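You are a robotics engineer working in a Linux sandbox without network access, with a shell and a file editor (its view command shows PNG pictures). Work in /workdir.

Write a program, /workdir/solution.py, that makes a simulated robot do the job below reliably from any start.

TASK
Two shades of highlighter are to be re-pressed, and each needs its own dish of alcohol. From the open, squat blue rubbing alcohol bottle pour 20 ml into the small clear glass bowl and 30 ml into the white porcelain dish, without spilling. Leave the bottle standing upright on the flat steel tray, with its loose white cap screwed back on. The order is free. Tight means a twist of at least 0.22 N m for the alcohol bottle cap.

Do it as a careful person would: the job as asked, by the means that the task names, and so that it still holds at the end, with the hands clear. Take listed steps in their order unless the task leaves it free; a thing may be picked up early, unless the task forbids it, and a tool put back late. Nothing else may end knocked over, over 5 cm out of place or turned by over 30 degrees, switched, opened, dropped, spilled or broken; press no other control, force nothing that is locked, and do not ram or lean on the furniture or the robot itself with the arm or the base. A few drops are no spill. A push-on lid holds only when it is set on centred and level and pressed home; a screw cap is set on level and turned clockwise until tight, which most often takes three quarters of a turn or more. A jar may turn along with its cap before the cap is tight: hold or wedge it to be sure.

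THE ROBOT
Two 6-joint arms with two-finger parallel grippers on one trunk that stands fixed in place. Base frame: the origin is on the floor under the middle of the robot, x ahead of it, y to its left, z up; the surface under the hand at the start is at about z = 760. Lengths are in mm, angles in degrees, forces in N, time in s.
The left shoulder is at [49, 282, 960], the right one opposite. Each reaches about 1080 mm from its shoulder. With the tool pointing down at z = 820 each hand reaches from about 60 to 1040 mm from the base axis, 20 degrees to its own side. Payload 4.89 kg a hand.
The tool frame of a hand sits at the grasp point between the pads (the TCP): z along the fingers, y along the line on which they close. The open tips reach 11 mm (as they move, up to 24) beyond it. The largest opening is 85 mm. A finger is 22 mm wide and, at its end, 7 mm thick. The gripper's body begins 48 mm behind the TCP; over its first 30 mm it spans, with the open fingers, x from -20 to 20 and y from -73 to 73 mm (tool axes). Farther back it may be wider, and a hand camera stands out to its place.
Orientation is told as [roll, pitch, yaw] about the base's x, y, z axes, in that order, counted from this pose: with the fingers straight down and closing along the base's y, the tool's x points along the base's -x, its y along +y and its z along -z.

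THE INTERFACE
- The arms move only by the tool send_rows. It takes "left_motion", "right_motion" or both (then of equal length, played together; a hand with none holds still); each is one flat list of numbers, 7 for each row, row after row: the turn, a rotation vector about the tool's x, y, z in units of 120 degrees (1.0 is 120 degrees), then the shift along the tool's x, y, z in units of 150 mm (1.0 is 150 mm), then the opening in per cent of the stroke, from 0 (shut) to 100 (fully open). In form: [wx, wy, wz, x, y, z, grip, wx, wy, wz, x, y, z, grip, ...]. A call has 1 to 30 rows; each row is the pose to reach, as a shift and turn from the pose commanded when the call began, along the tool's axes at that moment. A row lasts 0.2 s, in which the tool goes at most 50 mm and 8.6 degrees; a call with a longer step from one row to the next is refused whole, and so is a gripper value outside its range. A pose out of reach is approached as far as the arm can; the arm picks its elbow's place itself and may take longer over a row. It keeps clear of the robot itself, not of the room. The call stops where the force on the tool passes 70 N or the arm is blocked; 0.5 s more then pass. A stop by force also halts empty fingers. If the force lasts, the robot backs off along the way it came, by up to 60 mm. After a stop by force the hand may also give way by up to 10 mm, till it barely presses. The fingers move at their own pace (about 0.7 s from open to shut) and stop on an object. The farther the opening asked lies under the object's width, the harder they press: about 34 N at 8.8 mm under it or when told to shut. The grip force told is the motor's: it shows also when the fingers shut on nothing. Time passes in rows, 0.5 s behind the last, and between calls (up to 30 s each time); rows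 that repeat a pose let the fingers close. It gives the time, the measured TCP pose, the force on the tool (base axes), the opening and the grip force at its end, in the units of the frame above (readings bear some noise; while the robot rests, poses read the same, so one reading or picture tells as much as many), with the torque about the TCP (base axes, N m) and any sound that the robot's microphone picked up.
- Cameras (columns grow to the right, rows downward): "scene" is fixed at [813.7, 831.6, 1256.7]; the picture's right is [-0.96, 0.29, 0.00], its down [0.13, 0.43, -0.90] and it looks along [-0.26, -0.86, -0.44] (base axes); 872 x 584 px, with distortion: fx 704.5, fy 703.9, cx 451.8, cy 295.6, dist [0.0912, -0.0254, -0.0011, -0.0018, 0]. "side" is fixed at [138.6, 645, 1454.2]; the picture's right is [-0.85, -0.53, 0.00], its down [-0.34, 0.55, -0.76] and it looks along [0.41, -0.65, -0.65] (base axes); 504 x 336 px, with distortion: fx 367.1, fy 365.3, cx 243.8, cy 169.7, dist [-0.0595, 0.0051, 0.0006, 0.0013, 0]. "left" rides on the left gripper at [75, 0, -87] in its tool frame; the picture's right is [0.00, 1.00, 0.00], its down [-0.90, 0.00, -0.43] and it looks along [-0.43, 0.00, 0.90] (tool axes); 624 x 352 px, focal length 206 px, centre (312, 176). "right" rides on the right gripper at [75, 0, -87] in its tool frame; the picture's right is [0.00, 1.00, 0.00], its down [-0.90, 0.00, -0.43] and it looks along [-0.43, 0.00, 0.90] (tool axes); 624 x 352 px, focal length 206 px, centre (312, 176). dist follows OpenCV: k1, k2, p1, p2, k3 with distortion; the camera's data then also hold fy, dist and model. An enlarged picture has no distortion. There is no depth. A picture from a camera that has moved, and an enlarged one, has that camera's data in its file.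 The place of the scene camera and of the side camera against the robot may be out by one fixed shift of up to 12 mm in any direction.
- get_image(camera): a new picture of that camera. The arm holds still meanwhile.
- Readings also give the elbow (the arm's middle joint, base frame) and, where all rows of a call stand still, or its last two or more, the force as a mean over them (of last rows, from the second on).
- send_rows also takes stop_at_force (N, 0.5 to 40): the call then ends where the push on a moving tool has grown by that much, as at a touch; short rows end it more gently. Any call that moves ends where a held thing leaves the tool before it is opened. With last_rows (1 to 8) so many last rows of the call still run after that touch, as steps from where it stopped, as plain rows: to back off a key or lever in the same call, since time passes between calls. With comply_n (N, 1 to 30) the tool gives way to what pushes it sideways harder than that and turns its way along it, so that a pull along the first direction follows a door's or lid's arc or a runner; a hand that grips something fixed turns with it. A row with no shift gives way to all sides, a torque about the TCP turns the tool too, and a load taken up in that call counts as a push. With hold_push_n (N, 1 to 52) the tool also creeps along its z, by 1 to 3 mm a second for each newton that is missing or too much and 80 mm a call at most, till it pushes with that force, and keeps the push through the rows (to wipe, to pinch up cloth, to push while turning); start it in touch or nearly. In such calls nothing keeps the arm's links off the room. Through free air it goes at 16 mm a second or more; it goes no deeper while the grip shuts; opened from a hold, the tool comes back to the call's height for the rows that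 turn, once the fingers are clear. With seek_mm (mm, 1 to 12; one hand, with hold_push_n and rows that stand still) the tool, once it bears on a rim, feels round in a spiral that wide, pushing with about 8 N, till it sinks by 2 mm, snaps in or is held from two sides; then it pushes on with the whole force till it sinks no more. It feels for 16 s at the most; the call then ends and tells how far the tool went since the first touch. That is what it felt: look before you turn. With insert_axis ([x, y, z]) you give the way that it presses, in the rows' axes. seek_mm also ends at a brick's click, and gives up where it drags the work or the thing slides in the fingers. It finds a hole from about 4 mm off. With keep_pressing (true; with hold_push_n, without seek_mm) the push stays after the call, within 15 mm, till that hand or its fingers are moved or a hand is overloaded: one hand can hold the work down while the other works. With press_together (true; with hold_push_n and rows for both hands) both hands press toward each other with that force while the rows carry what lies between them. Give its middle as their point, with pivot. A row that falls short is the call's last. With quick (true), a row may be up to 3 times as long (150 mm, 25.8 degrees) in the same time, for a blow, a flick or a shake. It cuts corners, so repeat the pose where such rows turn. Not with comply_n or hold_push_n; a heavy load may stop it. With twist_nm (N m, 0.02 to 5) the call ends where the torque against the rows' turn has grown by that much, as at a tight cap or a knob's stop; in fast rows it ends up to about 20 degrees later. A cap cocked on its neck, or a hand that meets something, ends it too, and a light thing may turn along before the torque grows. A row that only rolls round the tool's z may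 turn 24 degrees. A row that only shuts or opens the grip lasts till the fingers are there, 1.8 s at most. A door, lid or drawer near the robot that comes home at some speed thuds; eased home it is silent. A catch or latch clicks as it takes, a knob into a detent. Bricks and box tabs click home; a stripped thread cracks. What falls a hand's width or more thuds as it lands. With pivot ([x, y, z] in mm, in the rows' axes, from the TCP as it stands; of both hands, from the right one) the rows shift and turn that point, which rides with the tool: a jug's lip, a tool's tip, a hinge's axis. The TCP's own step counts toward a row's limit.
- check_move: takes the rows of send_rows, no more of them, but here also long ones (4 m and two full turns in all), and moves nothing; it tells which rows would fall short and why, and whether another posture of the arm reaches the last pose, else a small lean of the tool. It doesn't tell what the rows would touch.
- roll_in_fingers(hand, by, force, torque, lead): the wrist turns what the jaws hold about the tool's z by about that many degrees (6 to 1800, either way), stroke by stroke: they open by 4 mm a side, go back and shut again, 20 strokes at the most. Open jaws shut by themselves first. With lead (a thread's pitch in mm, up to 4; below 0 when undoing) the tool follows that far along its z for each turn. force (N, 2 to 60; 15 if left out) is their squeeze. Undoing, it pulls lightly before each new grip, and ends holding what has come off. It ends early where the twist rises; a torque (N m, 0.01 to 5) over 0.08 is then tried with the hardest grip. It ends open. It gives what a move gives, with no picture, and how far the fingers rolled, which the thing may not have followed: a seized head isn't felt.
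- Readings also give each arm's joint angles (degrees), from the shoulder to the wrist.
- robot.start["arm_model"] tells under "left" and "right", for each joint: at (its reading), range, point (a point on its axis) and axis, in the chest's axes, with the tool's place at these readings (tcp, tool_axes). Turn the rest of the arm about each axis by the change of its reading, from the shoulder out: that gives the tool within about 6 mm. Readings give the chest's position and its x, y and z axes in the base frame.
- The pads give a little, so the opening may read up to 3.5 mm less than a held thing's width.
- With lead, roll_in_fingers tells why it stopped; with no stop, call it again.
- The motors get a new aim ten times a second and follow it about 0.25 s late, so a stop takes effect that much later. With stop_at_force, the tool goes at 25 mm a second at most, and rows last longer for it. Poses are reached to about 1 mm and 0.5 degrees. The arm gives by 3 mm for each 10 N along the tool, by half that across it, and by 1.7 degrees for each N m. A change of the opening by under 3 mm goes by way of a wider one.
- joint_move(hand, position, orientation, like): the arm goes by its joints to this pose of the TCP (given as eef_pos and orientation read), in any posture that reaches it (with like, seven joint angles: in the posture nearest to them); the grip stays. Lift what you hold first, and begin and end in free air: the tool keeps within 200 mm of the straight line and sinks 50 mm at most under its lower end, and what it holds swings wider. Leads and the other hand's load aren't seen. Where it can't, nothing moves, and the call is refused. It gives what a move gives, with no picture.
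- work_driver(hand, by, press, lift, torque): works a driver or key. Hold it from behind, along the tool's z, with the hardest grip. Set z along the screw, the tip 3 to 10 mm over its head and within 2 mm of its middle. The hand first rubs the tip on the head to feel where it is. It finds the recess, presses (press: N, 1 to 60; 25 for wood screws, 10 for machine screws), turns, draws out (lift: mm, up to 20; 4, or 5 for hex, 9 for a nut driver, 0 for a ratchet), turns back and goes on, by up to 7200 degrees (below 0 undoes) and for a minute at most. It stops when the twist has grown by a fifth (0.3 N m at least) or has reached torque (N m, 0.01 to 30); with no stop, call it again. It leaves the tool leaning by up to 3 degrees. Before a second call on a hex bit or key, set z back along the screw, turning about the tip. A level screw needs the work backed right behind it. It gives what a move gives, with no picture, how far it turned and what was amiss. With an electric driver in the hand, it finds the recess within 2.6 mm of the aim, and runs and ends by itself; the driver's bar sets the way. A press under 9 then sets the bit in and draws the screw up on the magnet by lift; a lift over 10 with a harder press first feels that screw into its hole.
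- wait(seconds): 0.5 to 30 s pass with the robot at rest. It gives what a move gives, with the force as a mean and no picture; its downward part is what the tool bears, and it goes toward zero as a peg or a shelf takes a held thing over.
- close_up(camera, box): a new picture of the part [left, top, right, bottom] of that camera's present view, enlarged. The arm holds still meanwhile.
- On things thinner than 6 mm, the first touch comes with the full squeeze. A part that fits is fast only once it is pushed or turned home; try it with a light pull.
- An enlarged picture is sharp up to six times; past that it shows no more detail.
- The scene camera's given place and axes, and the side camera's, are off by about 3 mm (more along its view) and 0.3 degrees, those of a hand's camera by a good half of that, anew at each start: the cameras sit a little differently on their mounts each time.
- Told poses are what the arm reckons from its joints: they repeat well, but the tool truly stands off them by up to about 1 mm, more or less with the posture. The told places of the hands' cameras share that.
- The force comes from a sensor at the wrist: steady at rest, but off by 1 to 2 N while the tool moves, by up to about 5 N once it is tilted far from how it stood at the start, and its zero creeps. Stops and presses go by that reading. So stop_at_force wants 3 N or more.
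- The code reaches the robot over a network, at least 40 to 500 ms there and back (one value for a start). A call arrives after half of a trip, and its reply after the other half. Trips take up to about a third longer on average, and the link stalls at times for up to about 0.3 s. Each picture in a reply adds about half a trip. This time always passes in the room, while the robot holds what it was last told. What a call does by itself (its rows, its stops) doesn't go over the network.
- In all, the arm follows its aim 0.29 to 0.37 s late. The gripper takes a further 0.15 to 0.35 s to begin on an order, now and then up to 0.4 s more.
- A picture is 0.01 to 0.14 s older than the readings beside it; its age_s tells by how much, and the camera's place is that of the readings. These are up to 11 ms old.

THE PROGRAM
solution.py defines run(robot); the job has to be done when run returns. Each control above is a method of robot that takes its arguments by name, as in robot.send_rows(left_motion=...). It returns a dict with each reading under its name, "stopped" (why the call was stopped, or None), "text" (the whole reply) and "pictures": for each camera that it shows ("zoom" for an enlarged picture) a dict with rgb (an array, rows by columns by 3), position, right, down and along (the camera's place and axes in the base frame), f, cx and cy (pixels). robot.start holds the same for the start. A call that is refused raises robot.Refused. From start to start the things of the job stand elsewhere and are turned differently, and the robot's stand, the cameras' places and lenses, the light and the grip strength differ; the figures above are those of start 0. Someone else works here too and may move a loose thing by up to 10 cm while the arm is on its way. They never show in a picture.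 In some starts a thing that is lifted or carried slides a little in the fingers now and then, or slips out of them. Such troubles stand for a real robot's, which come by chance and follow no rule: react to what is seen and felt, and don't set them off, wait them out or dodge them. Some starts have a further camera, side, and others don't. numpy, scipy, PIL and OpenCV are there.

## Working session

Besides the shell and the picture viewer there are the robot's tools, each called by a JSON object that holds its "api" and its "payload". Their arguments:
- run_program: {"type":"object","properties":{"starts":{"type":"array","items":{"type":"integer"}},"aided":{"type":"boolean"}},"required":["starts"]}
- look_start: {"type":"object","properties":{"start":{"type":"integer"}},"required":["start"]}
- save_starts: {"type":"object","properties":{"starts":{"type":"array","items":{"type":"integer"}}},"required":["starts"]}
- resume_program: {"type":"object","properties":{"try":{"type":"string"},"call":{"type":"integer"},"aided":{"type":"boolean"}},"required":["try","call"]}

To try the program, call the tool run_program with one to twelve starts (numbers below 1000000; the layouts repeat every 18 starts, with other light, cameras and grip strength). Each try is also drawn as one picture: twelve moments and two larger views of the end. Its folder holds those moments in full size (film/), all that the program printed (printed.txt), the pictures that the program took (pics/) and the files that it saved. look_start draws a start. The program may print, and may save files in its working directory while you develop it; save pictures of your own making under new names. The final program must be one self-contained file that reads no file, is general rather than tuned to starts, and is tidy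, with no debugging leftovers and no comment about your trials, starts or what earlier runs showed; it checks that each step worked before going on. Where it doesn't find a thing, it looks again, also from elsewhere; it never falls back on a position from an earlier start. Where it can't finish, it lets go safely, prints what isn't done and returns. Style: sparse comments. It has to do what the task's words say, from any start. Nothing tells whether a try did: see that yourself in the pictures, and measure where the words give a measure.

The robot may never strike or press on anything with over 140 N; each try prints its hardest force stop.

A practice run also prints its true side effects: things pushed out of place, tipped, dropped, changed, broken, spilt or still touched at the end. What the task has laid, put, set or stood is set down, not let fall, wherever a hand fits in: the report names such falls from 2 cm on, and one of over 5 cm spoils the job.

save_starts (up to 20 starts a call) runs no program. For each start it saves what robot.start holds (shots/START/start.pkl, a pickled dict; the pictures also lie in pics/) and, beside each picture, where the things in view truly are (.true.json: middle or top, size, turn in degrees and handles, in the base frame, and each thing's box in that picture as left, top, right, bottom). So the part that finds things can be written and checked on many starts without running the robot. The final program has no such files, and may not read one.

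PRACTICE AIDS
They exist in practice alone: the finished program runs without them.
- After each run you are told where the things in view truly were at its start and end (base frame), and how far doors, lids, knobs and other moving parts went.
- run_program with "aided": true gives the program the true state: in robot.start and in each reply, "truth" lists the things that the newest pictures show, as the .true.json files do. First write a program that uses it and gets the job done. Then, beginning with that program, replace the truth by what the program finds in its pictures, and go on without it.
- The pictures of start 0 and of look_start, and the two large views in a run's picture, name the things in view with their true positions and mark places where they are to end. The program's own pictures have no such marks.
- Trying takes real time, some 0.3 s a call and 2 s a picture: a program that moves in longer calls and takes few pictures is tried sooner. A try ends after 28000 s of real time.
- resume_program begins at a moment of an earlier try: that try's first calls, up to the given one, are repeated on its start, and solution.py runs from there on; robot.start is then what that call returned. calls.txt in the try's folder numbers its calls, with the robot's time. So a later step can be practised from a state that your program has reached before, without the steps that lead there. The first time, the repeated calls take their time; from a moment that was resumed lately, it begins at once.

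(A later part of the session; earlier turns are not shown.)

View /workdir/tmp/a.png

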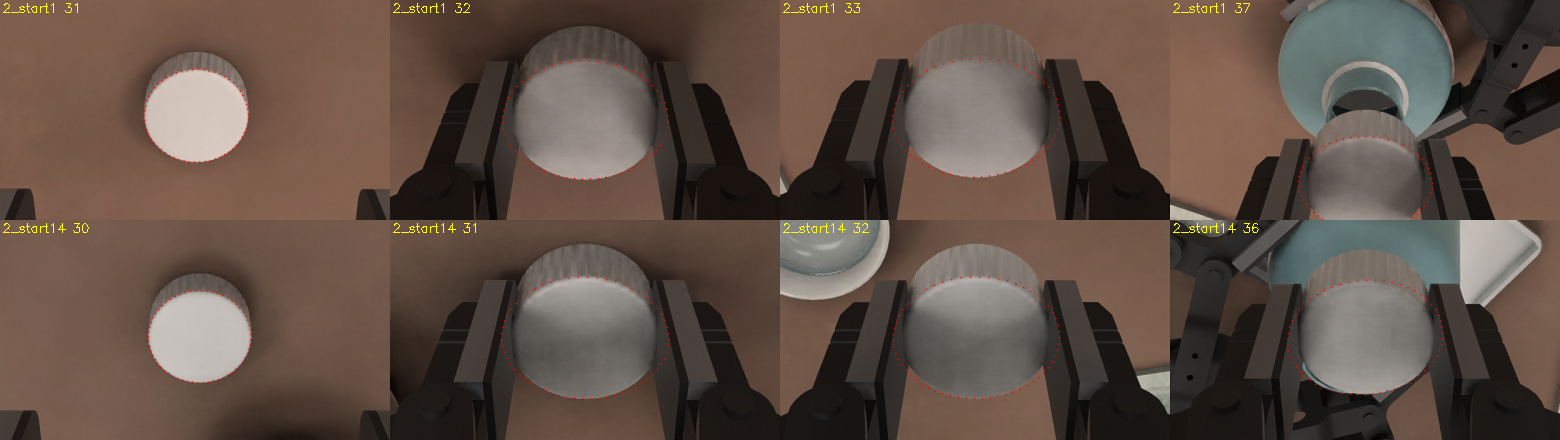

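```bash
cd /workdir && ls -la && cat mk.sh && cat p_core.py
```

```text
total 204
drwxr-xr-x  8 agent agent  4096 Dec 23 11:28 .
drwxr-xr-x 22 root  root   4096 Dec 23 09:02 ..
drwxr-xr-x  2 agent agent  4096 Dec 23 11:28 __pycache__
-rw-r--r--  1 agent agent  7135 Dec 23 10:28 a1.py
-rw-r--r--  1 agent agent  1411 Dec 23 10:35 a2.py
-rw-r--r--  1 agent agent  9770 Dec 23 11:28 a3.py
-rw-r--r--  1 agent agent  1940 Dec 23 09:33 base.py
-rw-r--r--  1 agent agent  1946 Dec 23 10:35 d_aid.py
-rw-r--r--  1 agent agent  1212 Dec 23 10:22 dev.py
-rw-r--r--  1 agent agent  1249 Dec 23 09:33 e1.py
-rw-r--r--  1 agent agent   247 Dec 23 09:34 e2.py
-rw-r--r--  1 agent agent  1494 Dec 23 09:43 e3.py
-rw-r--r--  1 agent agent  1373 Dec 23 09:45 e4.py
-rw-r--r--  1 agent agent   760 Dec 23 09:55 e5.py
-rw-r--r--  1 agent agent   936 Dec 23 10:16 e6.py
-rw-r--r--  1 agent agent  4558 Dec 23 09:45 kin.py
-rw-r--r--  1 agent agent  1221 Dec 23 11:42 lib.py
-rw-r--r--  1 agent agent  6498 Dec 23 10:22 lib0.py
-rwxr-xr-x  1 agent agent   104 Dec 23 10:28 mk.sh
-rw-r--r--  1 agent agent   688 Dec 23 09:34 mont.py
-rw-r--r--  1 agent agent 10154 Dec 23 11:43 p_core.py
-rw-r--r--  1 agent agent  2350 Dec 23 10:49 p_fit.py
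-rw-r--r--  1 agent agent  6598 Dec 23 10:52 p_plan.py
-rw-r--r--  1 agent agent 11210 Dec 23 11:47 p_see.py
-rw-r--r--  1 agent agent   741 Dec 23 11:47 p_things.py
drwxr-xr-x  2 agent agent  4096 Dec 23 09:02 pics
drwxr-xr-x 17 agent agent  4096 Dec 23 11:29 runs
drwxr-xr-x 20 agent agent  4096 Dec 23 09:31 shots
-rw-r--r--  1 agent agent 37291 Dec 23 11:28 solution.py
drwxr-xr-x  3 agent agent  4096 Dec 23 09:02 start0
drwxr-xr-x  2 agent agent  4096 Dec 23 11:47 tmp
#!/bin/bash
cd /workdir; cat "$@" > solution.py; python3 -m py_compile solution.py && wc -l solution.py
"""Pour two measures of alcohol, screw the cap on and stand the bottle on the tray."""

from collections import namedtuple

import cv2
import numpy as np
from scipy import ndimage
from scipy.optimize import brentq, least_squares
from scipy.spatial.transform import Rotation

# Lengths in mm, angles in degrees, volumes in ml.
TABLE = 760.0
UP = np.array([0.0, 0.0, 1.0])
TOOL_DOWN = np.diag([-1.0, 1.0, -1.0])
CAMERA_AT = np.array([75.0, 0.0, -87.0])
CAMERA_PITCH = 25.5


class Trouble(Exception):
    pass


# ---------------------------------------------------------------- geometry

def unit(v):
    v = np.asarray(v, float)
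    return v / np.maximum(np.linalg.norm(v, axis=-1, keepdims=True), 1e-9)


def turn(axis, degrees):
    return Rotation.from_rotvec(unit(axis) * np.radians(degrees)).as_matrix()


def heading(azimuth):
    return np.array([np.cos(np.radians(azimuth)), np.sin(np.radians(azimuth)), 0.0])


def azimuth_of(v):
    return np.degrees(np.arctan2(v[1], v[0]))


def angle_between(a, b):
    return np.degrees(np.arccos(np.clip(unit(a) @ unit(b), -1, 1)))


def at_height(p, z):
    return np.array([p[0], p[1], z], float)


def apart(a, b):
    return np.hypot(a[0] - b[0], a[1] - b[1])


def ring(centre, radius, angles, axis=UP):
    """Points of a circle; angles count from the direction nearest to +x."""
    second = unit(np.cross(axis, [1.0, 0.0, 0.0] if abs(axis[0]) < 0.99 else -UP))
    a = np.radians(angles)[:, None]
    return centre + radius * (np.cos(a) * np.cross(second, axis) + np.sin(a) * second)


def straight(start, end, mm, degrees):
    (p0, r0), (p1, r1) = start, end
    swing = Rotation.from_matrix(r1 @ r0.T).as_rotvec()
    steps = max(np.linalg.norm(p1 - p0) / mm, np.degrees(np.linalg.norm(swing)) / degrees, 1)
    n = int(np.ceil(steps - 1e-9))
    return [(p0 + (p1 - p0) * s, Rotation.from_rotvec(swing * s).as_matrix() @ r0)
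            for s in np.arange(1, n + 1) / n]


# ---------------------------------------------------------------- arms

class Arm:
    def __init__(self, robot, name):
        self.robot, self.name = robot, name
        self.side = 1 if name == "left" else -1
        model = robot.start["arm_model"][name]
        points, axes = np.array(model["point"]), np.array(model["axis"])
        self.base = np.array(robot.start["chest position"]) + points[0]
        self.upper = np.linalg.norm(np.cross(points[3] - points[1], axes[1]))
        self.fore = np.linalg.norm(np.cross(points[4] - points[3], axes[1]))
        self.offset = abs((points[5] - points[0]) @ axes[1])
        self.wrist = abs((points[6] - points[5]) @ axes[5])
        self.hand = (np.array(model["tcp"]) - points[5]) @ np.array(model["tool_axes"])[2]
        self.limits = np.array(model["range"])[[0, 1, 3, 4, 5, 6]]
        self.lens_at = CAMERA_AT
        self.reply = robot.start
        self.aim = self.pose
        self.grip = min(100.0, self.width / 0.85)

    def reading(self, key):
        return np.array(self.reply[f"{self.name}_{key}"], float)

    @property
    def pose(self):
        turned = Rotation.from_euler("xyz", self.reading("orientation"), degrees=True)
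        return self.reading("eef_pos"), turned.as_matrix() @ TOOL_DOWN

    @property
    def width(self):
        return float(self.reading("gripper_width"))

    @property
    def flipped(self):
        return self.reading("joint angles")[5] < 0

    def joints(self, p, r, flipped):
        """Elbow-up joint angles for poses, and the reach that is left."""
        def dot(a, b):
            return (a * b).sum(-1)

        x, z = r[..., 0], r[..., 2]
        sign = -1 if flipped else 1
        centre = p - self.hand * z - self.base
        out = np.maximum(np.hypot(centre[..., 0], centre[..., 1]), self.offset + 1e-6)
        pan = np.arctan2(centre[..., 1], centre[..., 0]) + self.side * np.arcsin(self.offset / out)
        ahead = np.stack([np.cos(pan), np.sin(pan), 0 * pan], -1)
        across = np.cross(UP, ahead)
        link = sign * unit(np.cross(z, across))
        knee = centre - self.wrist * link
        far, high = dot(knee, ahead), knee[..., 2]
        a, b = self.upper, self.fore
        elbow = np.arccos(np.clip((far ** 2 + high ** 2 - a * a - b * b) / (2 * a * b), -1, 1))
        lift = np.arctan2(far, high) - np.arctan2(b * np.sin(elbow), a + b * np.cos(elbow))
        pitch = lift + elbow + np.pi / 2 - np.arctan2(dot(link, ahead), link[..., 2])
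        low = np.radians(self.limits[3].mean()) - np.pi
        pitch = (pitch - low) % (2 * np.pi) + low
        yaw = sign * np.arccos(np.clip(-self.side * dot(z, across), -1, 1))
        roll = self.side * np.arctan2(dot(np.cross(link, x), z), -dot(link, x))
        angles = np.degrees(np.stack([-self.side * pan, lift, elbow, pitch, yaw, roll], -1))
        return angles, a + b - np.hypot(far, high)

    def strain(self, poses, flipped):
        """Small for easy poses, infinite for those the arm can't take."""
        q, spare = self.joints(np.array([p for p, _ in poses]), np.array([r for _, r in poses]), flipped)
        room = np.minimum(q - self.limits[:, 0], self.limits[:, 1] - q)
        bend = np.abs(np.abs(q[:, 4]) - 90).max()
        if spare.min() < 4 or room.min() < 5 or bend > 68 or q[:, 2].max() > 152:
            return np.inf
        return (bend / 45) ** 2 + 20 / spare.min() + max(q[:, 2].max() - 135, 0) / 10

    def play(self, poses, grip=None, **options):
        """Run through the poses; returns why it stopped, or None."""
        if grip is not None:
            self.grip = grip
        for first in range(0, len(poses), 30):
            part = poses[first:first + 30]
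            origin, axes = self.aim
            rows = []
            for p, r in part:
                rows += list(Rotation.from_matrix(axes.T @ r).as_rotvec(degrees=True) / 120)
                rows += list(axes.T @ (p - origin) / 150) + [self.grip]
            motion = {f"{self.name}_motion": [float(v) for v in rows]}
            self.reply = self.robot.send_rows(**motion, **options)
            short = "out of reach" in self.reply["text"]
            self.aim = part[-1]
            if self.reply["stopped"] or short or "hold_push_n" in options:
                self.aim = self.pose
            if self.reply["stopped"] or short:
                return self.reply["stopped"] or "out of reach"
        return None

    def follow(self, poses, mm=45.0, degrees=8.2, **options):
        """Through the poses, with further ones between those that lie far apart."""
        rows = [step for a, b in zip([self.aim] + poses, poses) for step in straight(a, b, mm, degrees)]
        why = self.play(rows, **options)
        if why:
            raise Trouble(f"the {self.name} arm was stopped: {why}")

    def go(self, p, r=None, mm=40.0, degrees=8.0, rest=0, **options):
        end = (np.asarray(p, float), self.aim[1] if r is None else r)
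        return self.play(straight(self.aim, end, mm, degrees) + [end] * rest, **options)

    def shift(self, by, **options):
        return self.go(self.aim[0] + by, **options)

    def travel(self, p, r=None, **options):
        why = self.go(p, r, **options)
        if why:
            raise Trouble(f"the {self.name} arm was stopped: {why}")

    def trim(self, p, r):
        """Take out what is left between a pose and the measured one."""
        self.aim = self.pose
        return self.go(p, r, rest=1)

    def fingers(self, opening):
        self.play([self.aim] * 3, grip=float(np.clip(opening / 0.85, 0, 100)))

    def repose(self, p, r, flipped):
        q, _ = self.joints(p, r, flipped)
        angles = Rotation.from_matrix(r @ TOOL_DOWN).as_euler("xyz", degrees=True)
        self.reply = self.robot.joint_move(
            hand=self.name, position=p.tolist(), orientation=angles.tolist(),
            like=np.insert(q, 2, 0.0).tolist())
        self.aim = self.pose

    def placed(self, pic):
        p, r = self.pose
        return dict(pic, position=p + r @ self.lens_at)

    def picture(self):
        return self.placed(self.robot.get_image(camera=self.name)["pictures"][self.name])

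    def close_up(self, centre, radius, axis=UP):
        """An enlarged picture that holds a circle."""
        view = self.robot.start["pictures"][self.name]
        size = np.array(view["rgb"].shape[1::-1])
        seen = project(self.placed(aimed(view, self.pose[1])), ring(centre, radius, np.arange(0, 360, 20), axis))
        low, high = np.clip(seen.min(0), 0, size), np.clip(seen.max(0), 0, size)
        half = size / 2 * np.clip(((high - low) / size).max(), 1 / 6, 1)
        middle = np.clip((low + high) / 2, half, size - half)
        box = [int(round(v)) for v in (*(middle - half), *(middle + half))]
        return self.placed(self.robot.close_up(camera=self.name, box=box)["pictures"]["zoom"])


# ---------------------------------------------------------------- pictures

def aimed(pic, tool_axes):
    lens = tool_axes @ turn([0, 1, 0], -CAMERA_PITCH)
    return dict(pic, right=lens[:, 1], down=-lens[:, 0], along=lens[:, 2])


def project(pic, points):
    v = np.asarray(points, float) - pic["position"]
    depth = np.maximum(v @ pic["along"], 1e-3)
    x, y = v @ pic["right"] / depth, v @ pic["down"] / depth
    if "dist" in pic:
        k1, k2, p1, p2, k3 = pic["dist"]
        s = np.minimum(x * x + y * y, 1.0)
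        gain = 1 + s * (k1 + s * (k2 + s * k3))
        x, y = (x * gain + 2 * p1 * x * y + p2 * (s + 2 * x * x),
                y * gain + 2 * p2 * x * y + p1 * (s + 2 * y * y))
    return np.stack([pic["cx"] + pic["f"] * x, pic["cy"] + pic.get("fy", pic["f"]) * y], -1) - 0.5


def sample(image, pixels):
    """Image values at the pixels; NaN outside the picture."""
    pixels = np.clip(pixels, -9, 9999).astype(np.float32)
    flat = pixels.reshape(-1, pixels.shape[-2], 2)
    values = cv2.remap(image.astype(np.float32), flat[..., 0], flat[..., 1], cv2.INTER_LINEAR,
                       borderMode=cv2.BORDER_CONSTANT, borderValue=(np.nan,) * 3)
    return values.reshape(pixels.shape[:-1] + image.shape[2:])


def log_colour(pic, blur=0.8):
    return np.log(cv2.GaussianBlur(pic["rgb"].astype(np.float32), (0, 0), blur) + 8)
```

```bash
cd /workdir && cat p_things.py p_plan.py p_fit.py
```

```text
# ---------------------------------------------------------------- the things

Vessel = namedtuple("Vessel", "name radius top dose floor")
DISH = Vessel("dish", radius=39.5, top=TABLE + 31, dose=30.0, floor=TABLE + 18)
BOWL = Vessel("bowl", radius=31.0, top=TABLE + 39, dose=20.0, floor=TABLE + 28)

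BOTTLE_HEIGHT, BOTTLE_RADIUS, MOUTH_RADIUS = 103.0, 38.4, 12.6
BOTTLE_DEPTHS = [0, 16, 18, 36, 43, 100, 103]
BOTTLE_RADII = [14, 14, 17, 34.5, 38.4, 38.4, 35]
CAP_HEIGHT, CAP_RADIUS, CAP_TOP_RADIUS = 16.0, 17.0, 16.6
TRAY_SIZE, TRAY_RIM = np.array([170.0, 110.0]), TABLE + 9
FINGER_EDGES = np.array([[(9.3, 43.5, 10), (9.3, 48, 10)], [(6, 42.6, 10.9), (-6, 42.6, 10.9)],
                         [(-10.6, 42.6, 3), (-10.6, 42.6, -21)]])




# ---------------------------------------------------------------- planning

GRASP_HEIGHT, GRASP_PITCH, GRASP_SHORT = 49.0, 15.0, 3.0
CARRY = TABLE + 185  # height of the mouth on the way
LOOK_TILT, READY_TILT, FULL_TILT = 60.0, 75.0, 97.0

# The bottle in the hand: its mouth and its axes (ahead, left, up) in the tool frame.
Hold = namedtuple("Hold", "mouth axes")
Stance = namedtuple("Stance", "azimuth lean cost")


def plain_hold():
    axes = turn([0, 1, 0], GRASP_PITCH) @ np.array([[0.0, 0, 1], [0, -1, 0], [1, 0, 0]])
    return Hold(axes @ [GRASP_SHORT, 0, BOTTLE_HEIGHT - GRASP_HEIGHT], axes)


def hand_outline():
    """Points on the open hand and the wrist, in the tool frame."""
    corners = [(11, 45, 14), (11, 50, -20), (14, 68, -26), (14, 73, -50), (14, 73, -92)]
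    finger = np.concatenate([np.linspace(a, b, 5) for a, b in zip(corners, corners[1:])])
    parts = [finger * [x, y, 1] for x in (-1, 1) for y in (-1, 1)]
    parts.append([(x, y, z) for x, z in ((-55, -84), (-55, -121), (87, -84), (96, -107))
                  for y in (-20, 20)])
    for radius, z in ((38, -102), (38, -150), (38, -195), (58, -242)):
        parts.append(ring(np.array([0, 0, z]), radius, np.arange(0, 360, 30)))
    return np.concatenate(parts)


HAND = hand_outline()
BOTTLE = np.concatenate([
    ring(-depth * UP, np.interp(depth, BOTTLE_DEPTHS, BOTTLE_RADII), np.arange(0, 360, 15))
    for depth in np.linspace(0, BOTTLE_HEIGHT, 24)])


def upright_pose(hold, mouth, azimuth):
    r = turn(UP, azimuth) @ hold.axes.T
    return mouth - r @ hold.mouth, r


def tilted_pose(hold, lip, stance, tilt):
    way = heading(stance.azimuth + stance.lean)
    tip = turn(np.cross(UP, way), tilt)
    r = tip @ turn(UP, stance.azimuth) @ hold.axes.T
    return lip - tip @ way * MOUTH_RADIUS - r @ hold.mouth, r


def load_points(hold, pose):
    p, r = pose
    return p + np.concatenate([HAND, hold.mouth + BOTTLE @ hold.axes.T]) @ r.T


def lip_height(hold, stance, tilt, vessel, floor):
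    """The lowest lip that keeps hand and bottle over the vessel's rim and over the floor."""
    points = load_points(hold, tilted_pose(hold, np.zeros(3), stance, tilt))
    near = np.hypot(points[:, 0], points[:, 1]) < vessel.radius + 12
    return (np.where(near, max(vessel.top, floor), floor) + 6 - points[:, 2]).max()


def way_to_look(hold, place, stance):
    """From upright at carrying height to a tilt at which the hand's camera sees the vessel."""
    poses = []
    for tilt in np.linspace(0, LOOK_TILT, 13):
        left = 1 - tilt / LOOK_TILT
        height = max(lip_height(hold, stance, tilt, BOWL, TABLE + 62), CARRY - tilt)
        lip = at_height(place, height) - (15 + 60 * left) * heading(stance.azimuth)
        poses.append(tilted_pose(hold, lip, stance, tilt))
    return poses


def pouring_lip(hold, place, stance, vessel):
    return at_height(place, max(lip_height(hold, stance, t, vessel, vessel.floor)
                                for t in (READY_TILT, FULL_TILT)))


def azimuths_toward(arm, place):
    return azimuth_of(place[:2] - arm.base[:2]) + np.arange(-64, 65, 8)


def best_stance(arm, hold, place, vessel, crowding):
    best = None
    for lean in (60, -60, 70, -70, 80, -80, 90, -90):
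        height = pouring_lip(hold, place, Stance(0, lean, 0), vessel)[2]
        lip = at_height(place, height)
        for azimuth in azimuths_toward(arm, place):
            stance = Stance(azimuth, lean, 0)
            poses = [tilted_pose(hold, lip, stance, t) for t in (READY_TILT, FULL_TILT)]
            cost = arm.strain(poses, True) + (height - vessel.top) / 10
            if np.isfinite(cost):
                cost += crowding(load_points(hold, poses[0]), place, vessel.radius + 12)
            if cost < (best.cost if best else np.inf):
                if np.isfinite(arm.strain(way_to_look(hold, place, stance), True)):
                    best = Stance(azimuth, lean, cost)
    return best


def hover_pose(hold, place, azimuth):
    """Where the open hand looks at the standing bottle."""
    return upright_pose(hold, at_height(place, TABLE + BOTTLE_HEIGHT + 45) - 80 * heading(azimuth), azimuth)


def best_side(arm, hold, place, crowding):
    """The stance from which to take the bottle at a place, or to leave it there."""
    best = None
    for azimuth in azimuths_toward(arm, place):
        poses = [upright_pose(hold, at_height(place, z), azimuth) for z in (TABLE + BOTTLE_HEIGHT, CARRY)]
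        hover = hover_pose(hold, place, azimuth)
        cost = arm.strain(poses + [hover], True)
        if np.isfinite(cost):
            p, r = poses[0]
            swept = np.concatenate([p + (hover[0] - p) * s + HAND @ r.T for s in (0, 0.25, 0.5)])
            cost += crowding(swept, place, BOTTLE_RADIUS + 10)
        if cost < (best.cost if best else np.inf):
            best = Stance(azimuth, 0, cost)
    return best


def down_pose(p, azimuth):
    """Fingers straight down, the camera on the side of that azimuth."""
    return np.asarray(p, float), turn(UP, azimuth + 180) @ TOOL_DOWN
def swing(arm, hold, mouth, azimuth):
    """Upright poses that take the bottle round the shoulder to a place."""
    def polar(point, facing):
        out = point - arm.base
        pan = azimuth_of(out)
        return np.array([np.hypot(out[0], out[1]), pan, point[2], (facing - pan + 180) % 360 - 180])

    p, r = arm.aim
    first, last = polar(p + r @ hold.mouth, azimuth_of(r @ hold.axes[:, 0])), polar(mouth, azimuth)
    change = last - first
    length = np.linalg.norm([change[0], np.radians(change[1]) * max(first[0], last[0]), change[2]])
    n = int(np.ceil(max(length / 36, abs(change[1] + change[3]) / 6.5))) + 2
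    steps = np.cumsum(np.minimum(np.minimum(np.arange(n), np.arange(n)[::-1]) + 1, 3))
    poses = []
    for out, pan, z, aside in first + change * (steps / steps[-1])[:, None]:
        poses.append(upright_pose(hold, at_height(arm.base + out * heading(pan), z), pan + aside))
    return poses


def glide(arm, p, azimuth):
    """A straight way for the downward hand, turning as its wrist allows."""
    q = [arm.joints(*pose, False)[0] for pose in (arm.aim, down_pose(p, azimuth))]
    turned = arm.side * ((q[1] - q[0]) @ [-1, 0, 0, 0, 0, 1])
    n = int(np.ceil(max(np.linalg.norm(p - arm.aim[0]) / 40, abs(turned) / 8, 1)))
    return [down_pose(p + (arm.aim[0] - p) * s, azimuth - turned * s) for s in np.linspace(1, 0, n + 1)[1:]]


def pouring_pose(hold, place, stance, vessel, tilt):
    height = lip_height(hold, stance, tilt, vessel, vessel.floor)
    return tilted_pose(hold, at_height(place, height), stance, tilt)


# ---------------------------------------------------------------- seeing

def brightness(pic, blur=0.8):
    return log_colour(pic, blur).mean(2)


def normals_of(pixels):
    """Outward normals of a closed convex curve."""
    along = unit(np.roll(pixels, -1, 0) - np.roll(pixels, 1, 0))
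    normals = along[:, ::-1] * [1, -1]
    return normals * np.sign((normals * (pixels - pixels.mean(0))).sum())


def circle_outline(pic, centre, radius, axis=UP):
    pixels = project(pic, ring(centre, radius, np.arange(0, 360, 3), axis))
    return pixels, normals_of(pixels)


def hull_outline(pic, points):
    normals = ring(np.zeros(3), 1, np.arange(0, 360, 3))[:, :2]
    pixels = project(pic, points)
    return pixels[(pixels @ normals.T).argmax(0)], normals


def falls(feature, pixels, normals, reach):
    """How steeply the feature falls outward, at offsets along each normal."""
    offsets = np.arange(-reach, reach + 0.25, 0.5)
    strips = sample(feature, pixels[:, None] + offsets[:, None] * normals[:, None])
    return offsets, np.nan_to_num(-np.gradient(strips, 0.5, axis=1))


def fit_outline(feature, outline, guess, reaches, least=0.02, prior=0.0, either=False):
    """Moves outline(params) onto the edges. Returns the params and the share of points that fit."""
    params = guess = np.array(guess, float)
    for reach in reaches:
        pixels, normals = outline(params)
        offsets, fall = falls(feature, pixels, normals, reach)
        fall = np.abs(fall) if either else fall
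        rows, at = np.arange(len(fall)), fall[:, 1:-1].argmax(1) + 1
        before, peak, after = fall[rows, at - 1], fall[rows, at], fall[rows, at + 1]
        nudge = np.clip(0.25 * (after - before) / np.maximum(2 * peak - before - after, 1e-9), -0.5, 0.5)
        edges = pixels + (offsets[at] + nudge)[:, None] * normals
        seen = peak > least
        if seen.sum() < 10:
            return params, 0.0

        def misses(q):
            return np.append(((outline(q)[0] - edges) * normals).sum(1)[seen], prior * (q - guess))

        for loss in ("soft_l1", "cauchy"):
            params = least_squares(misses, params, loss=loss, f_scale=max(reach / 8, 0.4), max_nfev=12,
                                   diff_step=None, x_scale=1.0).x
    return params, (np.abs(misses(params)[:seen.sum()]) < max(reach / 3, 1)).sum() / len(seen)
```

```bash
cd /workdir && cat p_see.py
```

```text
def paleness(pic):
    """High on white, lower on the brown table, in shadow and on coloured things."""
    colour = log_colour(pic)
    return colour[..., 1] - 2.5 * np.abs(colour[..., 0] - colour[..., 1] + 0.02)


def redness(pic, blur=1.0):
    colour = log_colour(pic, blur)
    return colour[..., 0] - colour[..., 1]


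def lens_place(pic):
    """The hand camera's place in the tool frame, from the outline of the open fingertips."""
    def outline(place):
        view = dict(aimed(pic, np.eye(3)), position=place)
        pixels, normals = [], []
        for mirror in ([1, 1, 1], [1, -1, 1]):
            inside = project(view, np.multiply(mirror, [0, 47, -8]))
            for ends in FINGER_EDGES * mirror:
                edge = project(view, np.linspace(*ends, 12))
                normal = unit(edge[-1] - edge[0])[::-1] * [1, -1]
                pixels.append(edge)
                normals.append(np.tile(normal * np.sign(normal @ (edge[0] - inside)), (12, 1)))
        return np.concatenate(pixels), np.concatenate(normals)

    darkness = -np.sqrt(cv2.GaussianBlur(pic["rgb"].astype(np.float32), (0, 0), 0.6).mean(2)) / 8
    place, share = fit_outline(darkness, outline, CAMERA_AT, (7, 3, 2))
    return place if share > 0.7 else CAMERA_AT


class Area:
    """A grid on the table, on which pictures are laid as if seen from above."""

    def __init__(self, low, high, cell):
        self.low, self.cell = np.array(low[:2], float), cell
        self.x, self.y = np.meshgrid(*[np.arange(low[i], high[i], cell) for i in (0, 1)], indexing="ij")

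    @classmethod
    def around(cls, place, reach, cell=2.0):
        return cls(place[:2] - reach, place[:2] + reach, cell)

    def view(self, pic, image, z):
        return sample(image, project(pic, np.stack([self.x, self.y, np.full_like(self.x, z)], -1)))

    def offsets(self, reach):
        steps = np.arange(-int(reach / self.cell), int(reach / self.cell) + 1) * self.cell
        return np.meshgrid(steps, steps, indexing="ij")

    def sectors(self, inner, outer, count):
        x, y = self.offsets(outer)
        which = (np.arctan2(y, x) / (2 * np.pi) * count).round() % count
        return [(np.hypot(x, y) >= inner) & (np.hypot(x, y) <= outer) & (which == k) for k in range(count)]

    def best(self, scores, z):
        """The place on which the better half of the views agree, and its score."""
        ranked = np.sort(np.nan_to_num(scores), 0)
        score = ranked[len(ranked) // 2:].mean(0)
        at = np.unravel_index(score.argmax(), score.shape)
        return np.array([self.x[at], self.y[at], z]), score[at]


def mean_over(image, mask):
    """The mean under the mask at each cell; NaN where little of it is seen."""
    kernel = (mask / mask.sum()).astype(np.float32)
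    total, seen = [cv2.filter2D(part.astype(np.float32), -1, kernel, borderType=cv2.BORDER_CONSTANT)
                   for part in (np.nan_to_num(image), np.isfinite(image))]
    return np.where(seen > 0.6, total / np.maximum(seen, 0.6), np.nan)


def weak_third(parts):
    return np.sort(np.nan_to_num(parts), 0)[1:len(parts) // 3 + 1].mean(0)


def spot_bottle(pics, area):
    scores = []
    for pic in pics:
        colour = log_colour(pic)
        teal = (np.clip((colour[..., 1] - colour[..., 0] - 0.09) / 0.07, 0, 1)
                * np.clip((0.13 - np.abs(colour[..., 1] - colour[..., 2])) / 0.05, 0, 1))
        body, neck = [area.view(pic, teal, TABLE + z) for z in (66, BOTTLE_HEIGHT - 4)]
        inside = weak_third([mean_over(body, s) for s in area.sectors(8, 31, 9)])
        outside = np.nan_to_num([mean_over(body, s) for s in area.sectors(42, 50, 9)]).mean(0)
        scores.append(inside * mean_over(neck, area.sectors(0, 12, 1)[0]) - outside / 2)
    return area.best(scores, TABLE + BOTTLE_HEIGHT)


def spot_white_disc(pics, area, radius, z):
    scores = []
    for pic in pics:
        pale = area.view(pic, paleness(pic), z)
        bands = zip(area.sectors(radius - 7, radius - 1, 12), area.sectors(radius + 2, radius + 8, 12))
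        scores.append(weak_third([mean_over(pale, a) - mean_over(pale, b) for a, b in bands]))
    return area.best(scores, z)


def spot_glass_rim(pics, area, radius, z):
    scores = []
    for pic in pics:
        dx, dy = np.gradient(area.view(pic, brightness(pic, 0.6), z), area.cell)
        power = dx * dx + dy * dy + 0.012 ** 2
        twice = (dx * dx - dy * dy) / power, 2 * dx * dy / power
        parts = []
        for k, sector in enumerate(area.sectors(radius - 5, radius + 1, 18)):
            angle = np.radians(40 * k)
            parts.append(mean_over(twice[0] * np.cos(angle) + twice[1] * np.sin(angle), sector))
        scores.append(np.sort(np.nan_to_num(parts), 0)[1:14].mean(0))
    return area.best(scores, z)


def off_table(pics, area, z):
    """From 0 on the bare brown top to 1 on other things, by most of the views."""
    views = [np.clip((0.15 - area.view(pic, redness(pic), z)) / 0.09, 0, 1) for pic in pics]
    return np.ma.median(np.ma.masked_invalid(views), 0).filled(np.nan)


def spot_tray(pics, area):
    covered = off_table(pics, area, TRAY_RIM - 3)
    x, y = area.offsets(115)
    best = (-1, None, None)
    for yaw in range(0, 180, 5):
        u, v = np.tensordot(turn(UP, -yaw)[:2, :2], [x, y], 1)
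        beyond = np.maximum(np.abs(u) - TRAY_SIZE[0] / 2, np.abs(v) - TRAY_SIZE[1] / 2)
        which = np.floor(np.arctan2(v / TRAY_SIZE[1], u / TRAY_SIZE[0]) / np.pi * 4) % 8
        parts = [mean_over(covered, (which == k) & (np.abs(beyond + 7) < 5))
                 - mean_over(covered, (which == k) & (np.abs(beyond - 7) < 5)) for k in range(8)]
        score = np.nan_to_num(parts).mean(0) * np.nan_to_num(mean_over(covered, beyond < -4)) ** 2
        place, value = area.best([score], TRAY_RIM)
        if value > best[0]:
            best = (value, place, yaw)
    return best[1], best[2], best[0]


def fit_circle(pic, feature, centre, axis, radius, reaches, level=False):
    """A circle's middle and axis from a guess, and the share of its edge that fits."""
    first = unit(np.cross(axis, pic["right"]))
    sides = np.radians([first, np.cross(first, axis)])

    def posed(q):
        return centre + q[:3], unit(axis + q[3:] @ sides)

    scale = pic["f"] / ((centre - pic["position"]) @ pic["along"])
    q, share = fit_outline(feature, lambda q: circle_outline(pic, posed(q)[0], radius, posed(q)[1]),
                           np.zeros(5), np.array(reaches) * scale + 1, least=0.01,
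                           prior=np.array([0, 0, 1, 3, 3]) * (10 if level else 0))
    return (*posed(q), share)


def fit_mouth(pic, centre, axis, level=False):
    """The bottle's mouth, from the edge of the dark opening anywhere in a close-up."""
    colour = log_colour(pic, 1.0)
    red = colour[..., 0] - colour[..., 1]
    light = colour[..., 1] - 6 * np.maximum(red + 0.1, 0)
    scale = pic["f"] / ((centre - pic["position"]) @ pic["along"])
    shrink = max(scale / 2.5, 1)
    small, teal = [cv2.resize(part, None, fx=1 / shrink, fy=1 / shrink, interpolation=cv2.INTER_AREA)
                   for part in (light, np.clip((-0.03 - red) / 0.07, 0, 1))]

    def moved(image, by):
        return cv2.warpAffine(image, np.c_[np.eye(2), -by / shrink], image.shape[::-1])

    best = (-np.inf, centre, axis)
    for nearer in (1.0,) if level else (0.88, 0.94, 1.0, 1.06, 1.12):
        for pitch in (0,) if level else (-16, -8, 0, 8, 16):
            guess = pic["position"] + (centre - pic["position"]) * nearer, turn(pic["right"], pitch) @ axis
            pixels, normals = circle_outline(pic, guess[0], MOUTH_RADIUS, guess[1])
            middle, score = pixels.mean(0), 0
            for point, mm in zip(pixels[::3] - middle, normals[::3] * scale):
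                step = moved(small, point + 0.45 * mm) - moved(small, point - 0.9 * mm)
                score += np.clip(step, -0.1, 0.25) * moved(teal, point - 0.5 * mm) * moved(teal, point + 0.3 * mm)
            if score.max() > best[0]:
                at = (np.array(np.unravel_index(score.argmax(), score.shape))[::-1] + 0.5) * shrink - 0.5
                place = guess[0] + (at - middle) @ [pic["right"], pic["down"]] * nearer / scale
                if level:
                    ray = place - pic["position"]
                    place = pic["position"] + ray * (centre - pic["position"])[2] / ray[2]
                best = (score.max(), place, guess[1])
    return fit_circle(pic, -light, *best[1:], MOUTH_RADIUS, (0.8, 0.5, 0.3), level)


def fit_cap(pic, centre, axis=UP, level=False):
    """The middle and axis of the cap's top."""
    return fit_circle(pic, paleness(pic), centre, axis, CAP_TOP_RADIUS, (4, 2, 1, 0.6), level)


def fit_tray(pic, place, yaw):
    def outline(q):
        pixels, normals = [], []
        middle, axes = at_height(q, TRAY_RIM - 1), turn(UP, q[2]).T[:2]
        for k, sign in ((0, 1), (0, -1), (1, 1), (1, -1)):
            half = (TRAY_SIZE[1 - k] / 2 - 14) * axes[1 - k]
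            edge = project(pic, middle + sign * TRAY_SIZE[k] / 2 * axes[k] + np.linspace(-half, half, 25))
            normal = unit(edge[-1] - edge[0])[::-1] * [1, -1]
            pixels.append(edge)
            normals.append(np.tile(normal * np.sign(normal @ (edge[0] - project(pic, middle))), (25, 1)))
        return np.concatenate(pixels), np.concatenate(normals)

    scale = pic["f"] / np.linalg.norm(place - pic["position"])
    q, share = fit_outline(-np.maximum(redness(pic), 0.02), outline, [*place[:2], yaw],
                           np.array([8, 4]) * scale + 1, least=0.008)
    return at_height(q, TRAY_RIM), q[2], share


def unrolled(pic, image, centre, angles, radii):
    """The image round a level circle, by angle and radius, smoothed along the circle."""
    points = centre + radii[:, None] * ring(np.zeros(3), 1, angles)[:, None]
    strips = sample(image, project(pic, points))
    seen = np.isfinite(strips).all(axis=tuple(range(1, strips.ndim)))
    return ndimage.gaussian_filter1d(np.nan_to_num(strips), 3, axis=0), ndimage.minimum_filter1d(seen, 13)


def fit_rim(pic, vessel, place):
    """A vessel's middle, from the outermost edge along the far side of its rim."""
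    colour, centre, share = log_colour(pic), at_height(place, vessel.top - 1), 0.0
    for reach in (4.0, 2.0, 1.2):
        angles = azimuth_of(centre - pic["position"]) + np.arange(-120, 121.0)
        offsets = np.arange(-reach, reach + 2.6, 0.125)
        strips, seen = unrolled(pic, colour, centre, angles, vessel.radius + offsets)
        edge = np.linalg.norm(np.gradient(strips, 0.125, axis=1), axis=2)
        edge = np.log(edge + 0.04)
        beyond = ndimage.uniform_filter1d(edge, 15, axis=1)
        score = edge[:, :-20] - beyond[:, 13:-7]
        found, seen = offsets[score.argmax(1)], seen & (score.max(1) > 0.4)
        if seen.sum() < 60:
            return centre, 0.0
        ways = ring(np.zeros(3), 1, angles)[seen, :2]
        shift = np.zeros(2)
        for loss in ("soft_l1", "cauchy"):
            fit = least_squares(lambda q: ways @ q - found[seen], shift, loss=loss, f_scale=0.3)
            shift = fit.x
        centre, share = centre + [*shift, 0], (np.abs(fit.fun) < 0.7).sum() / len(angles)
    return centre, share
```

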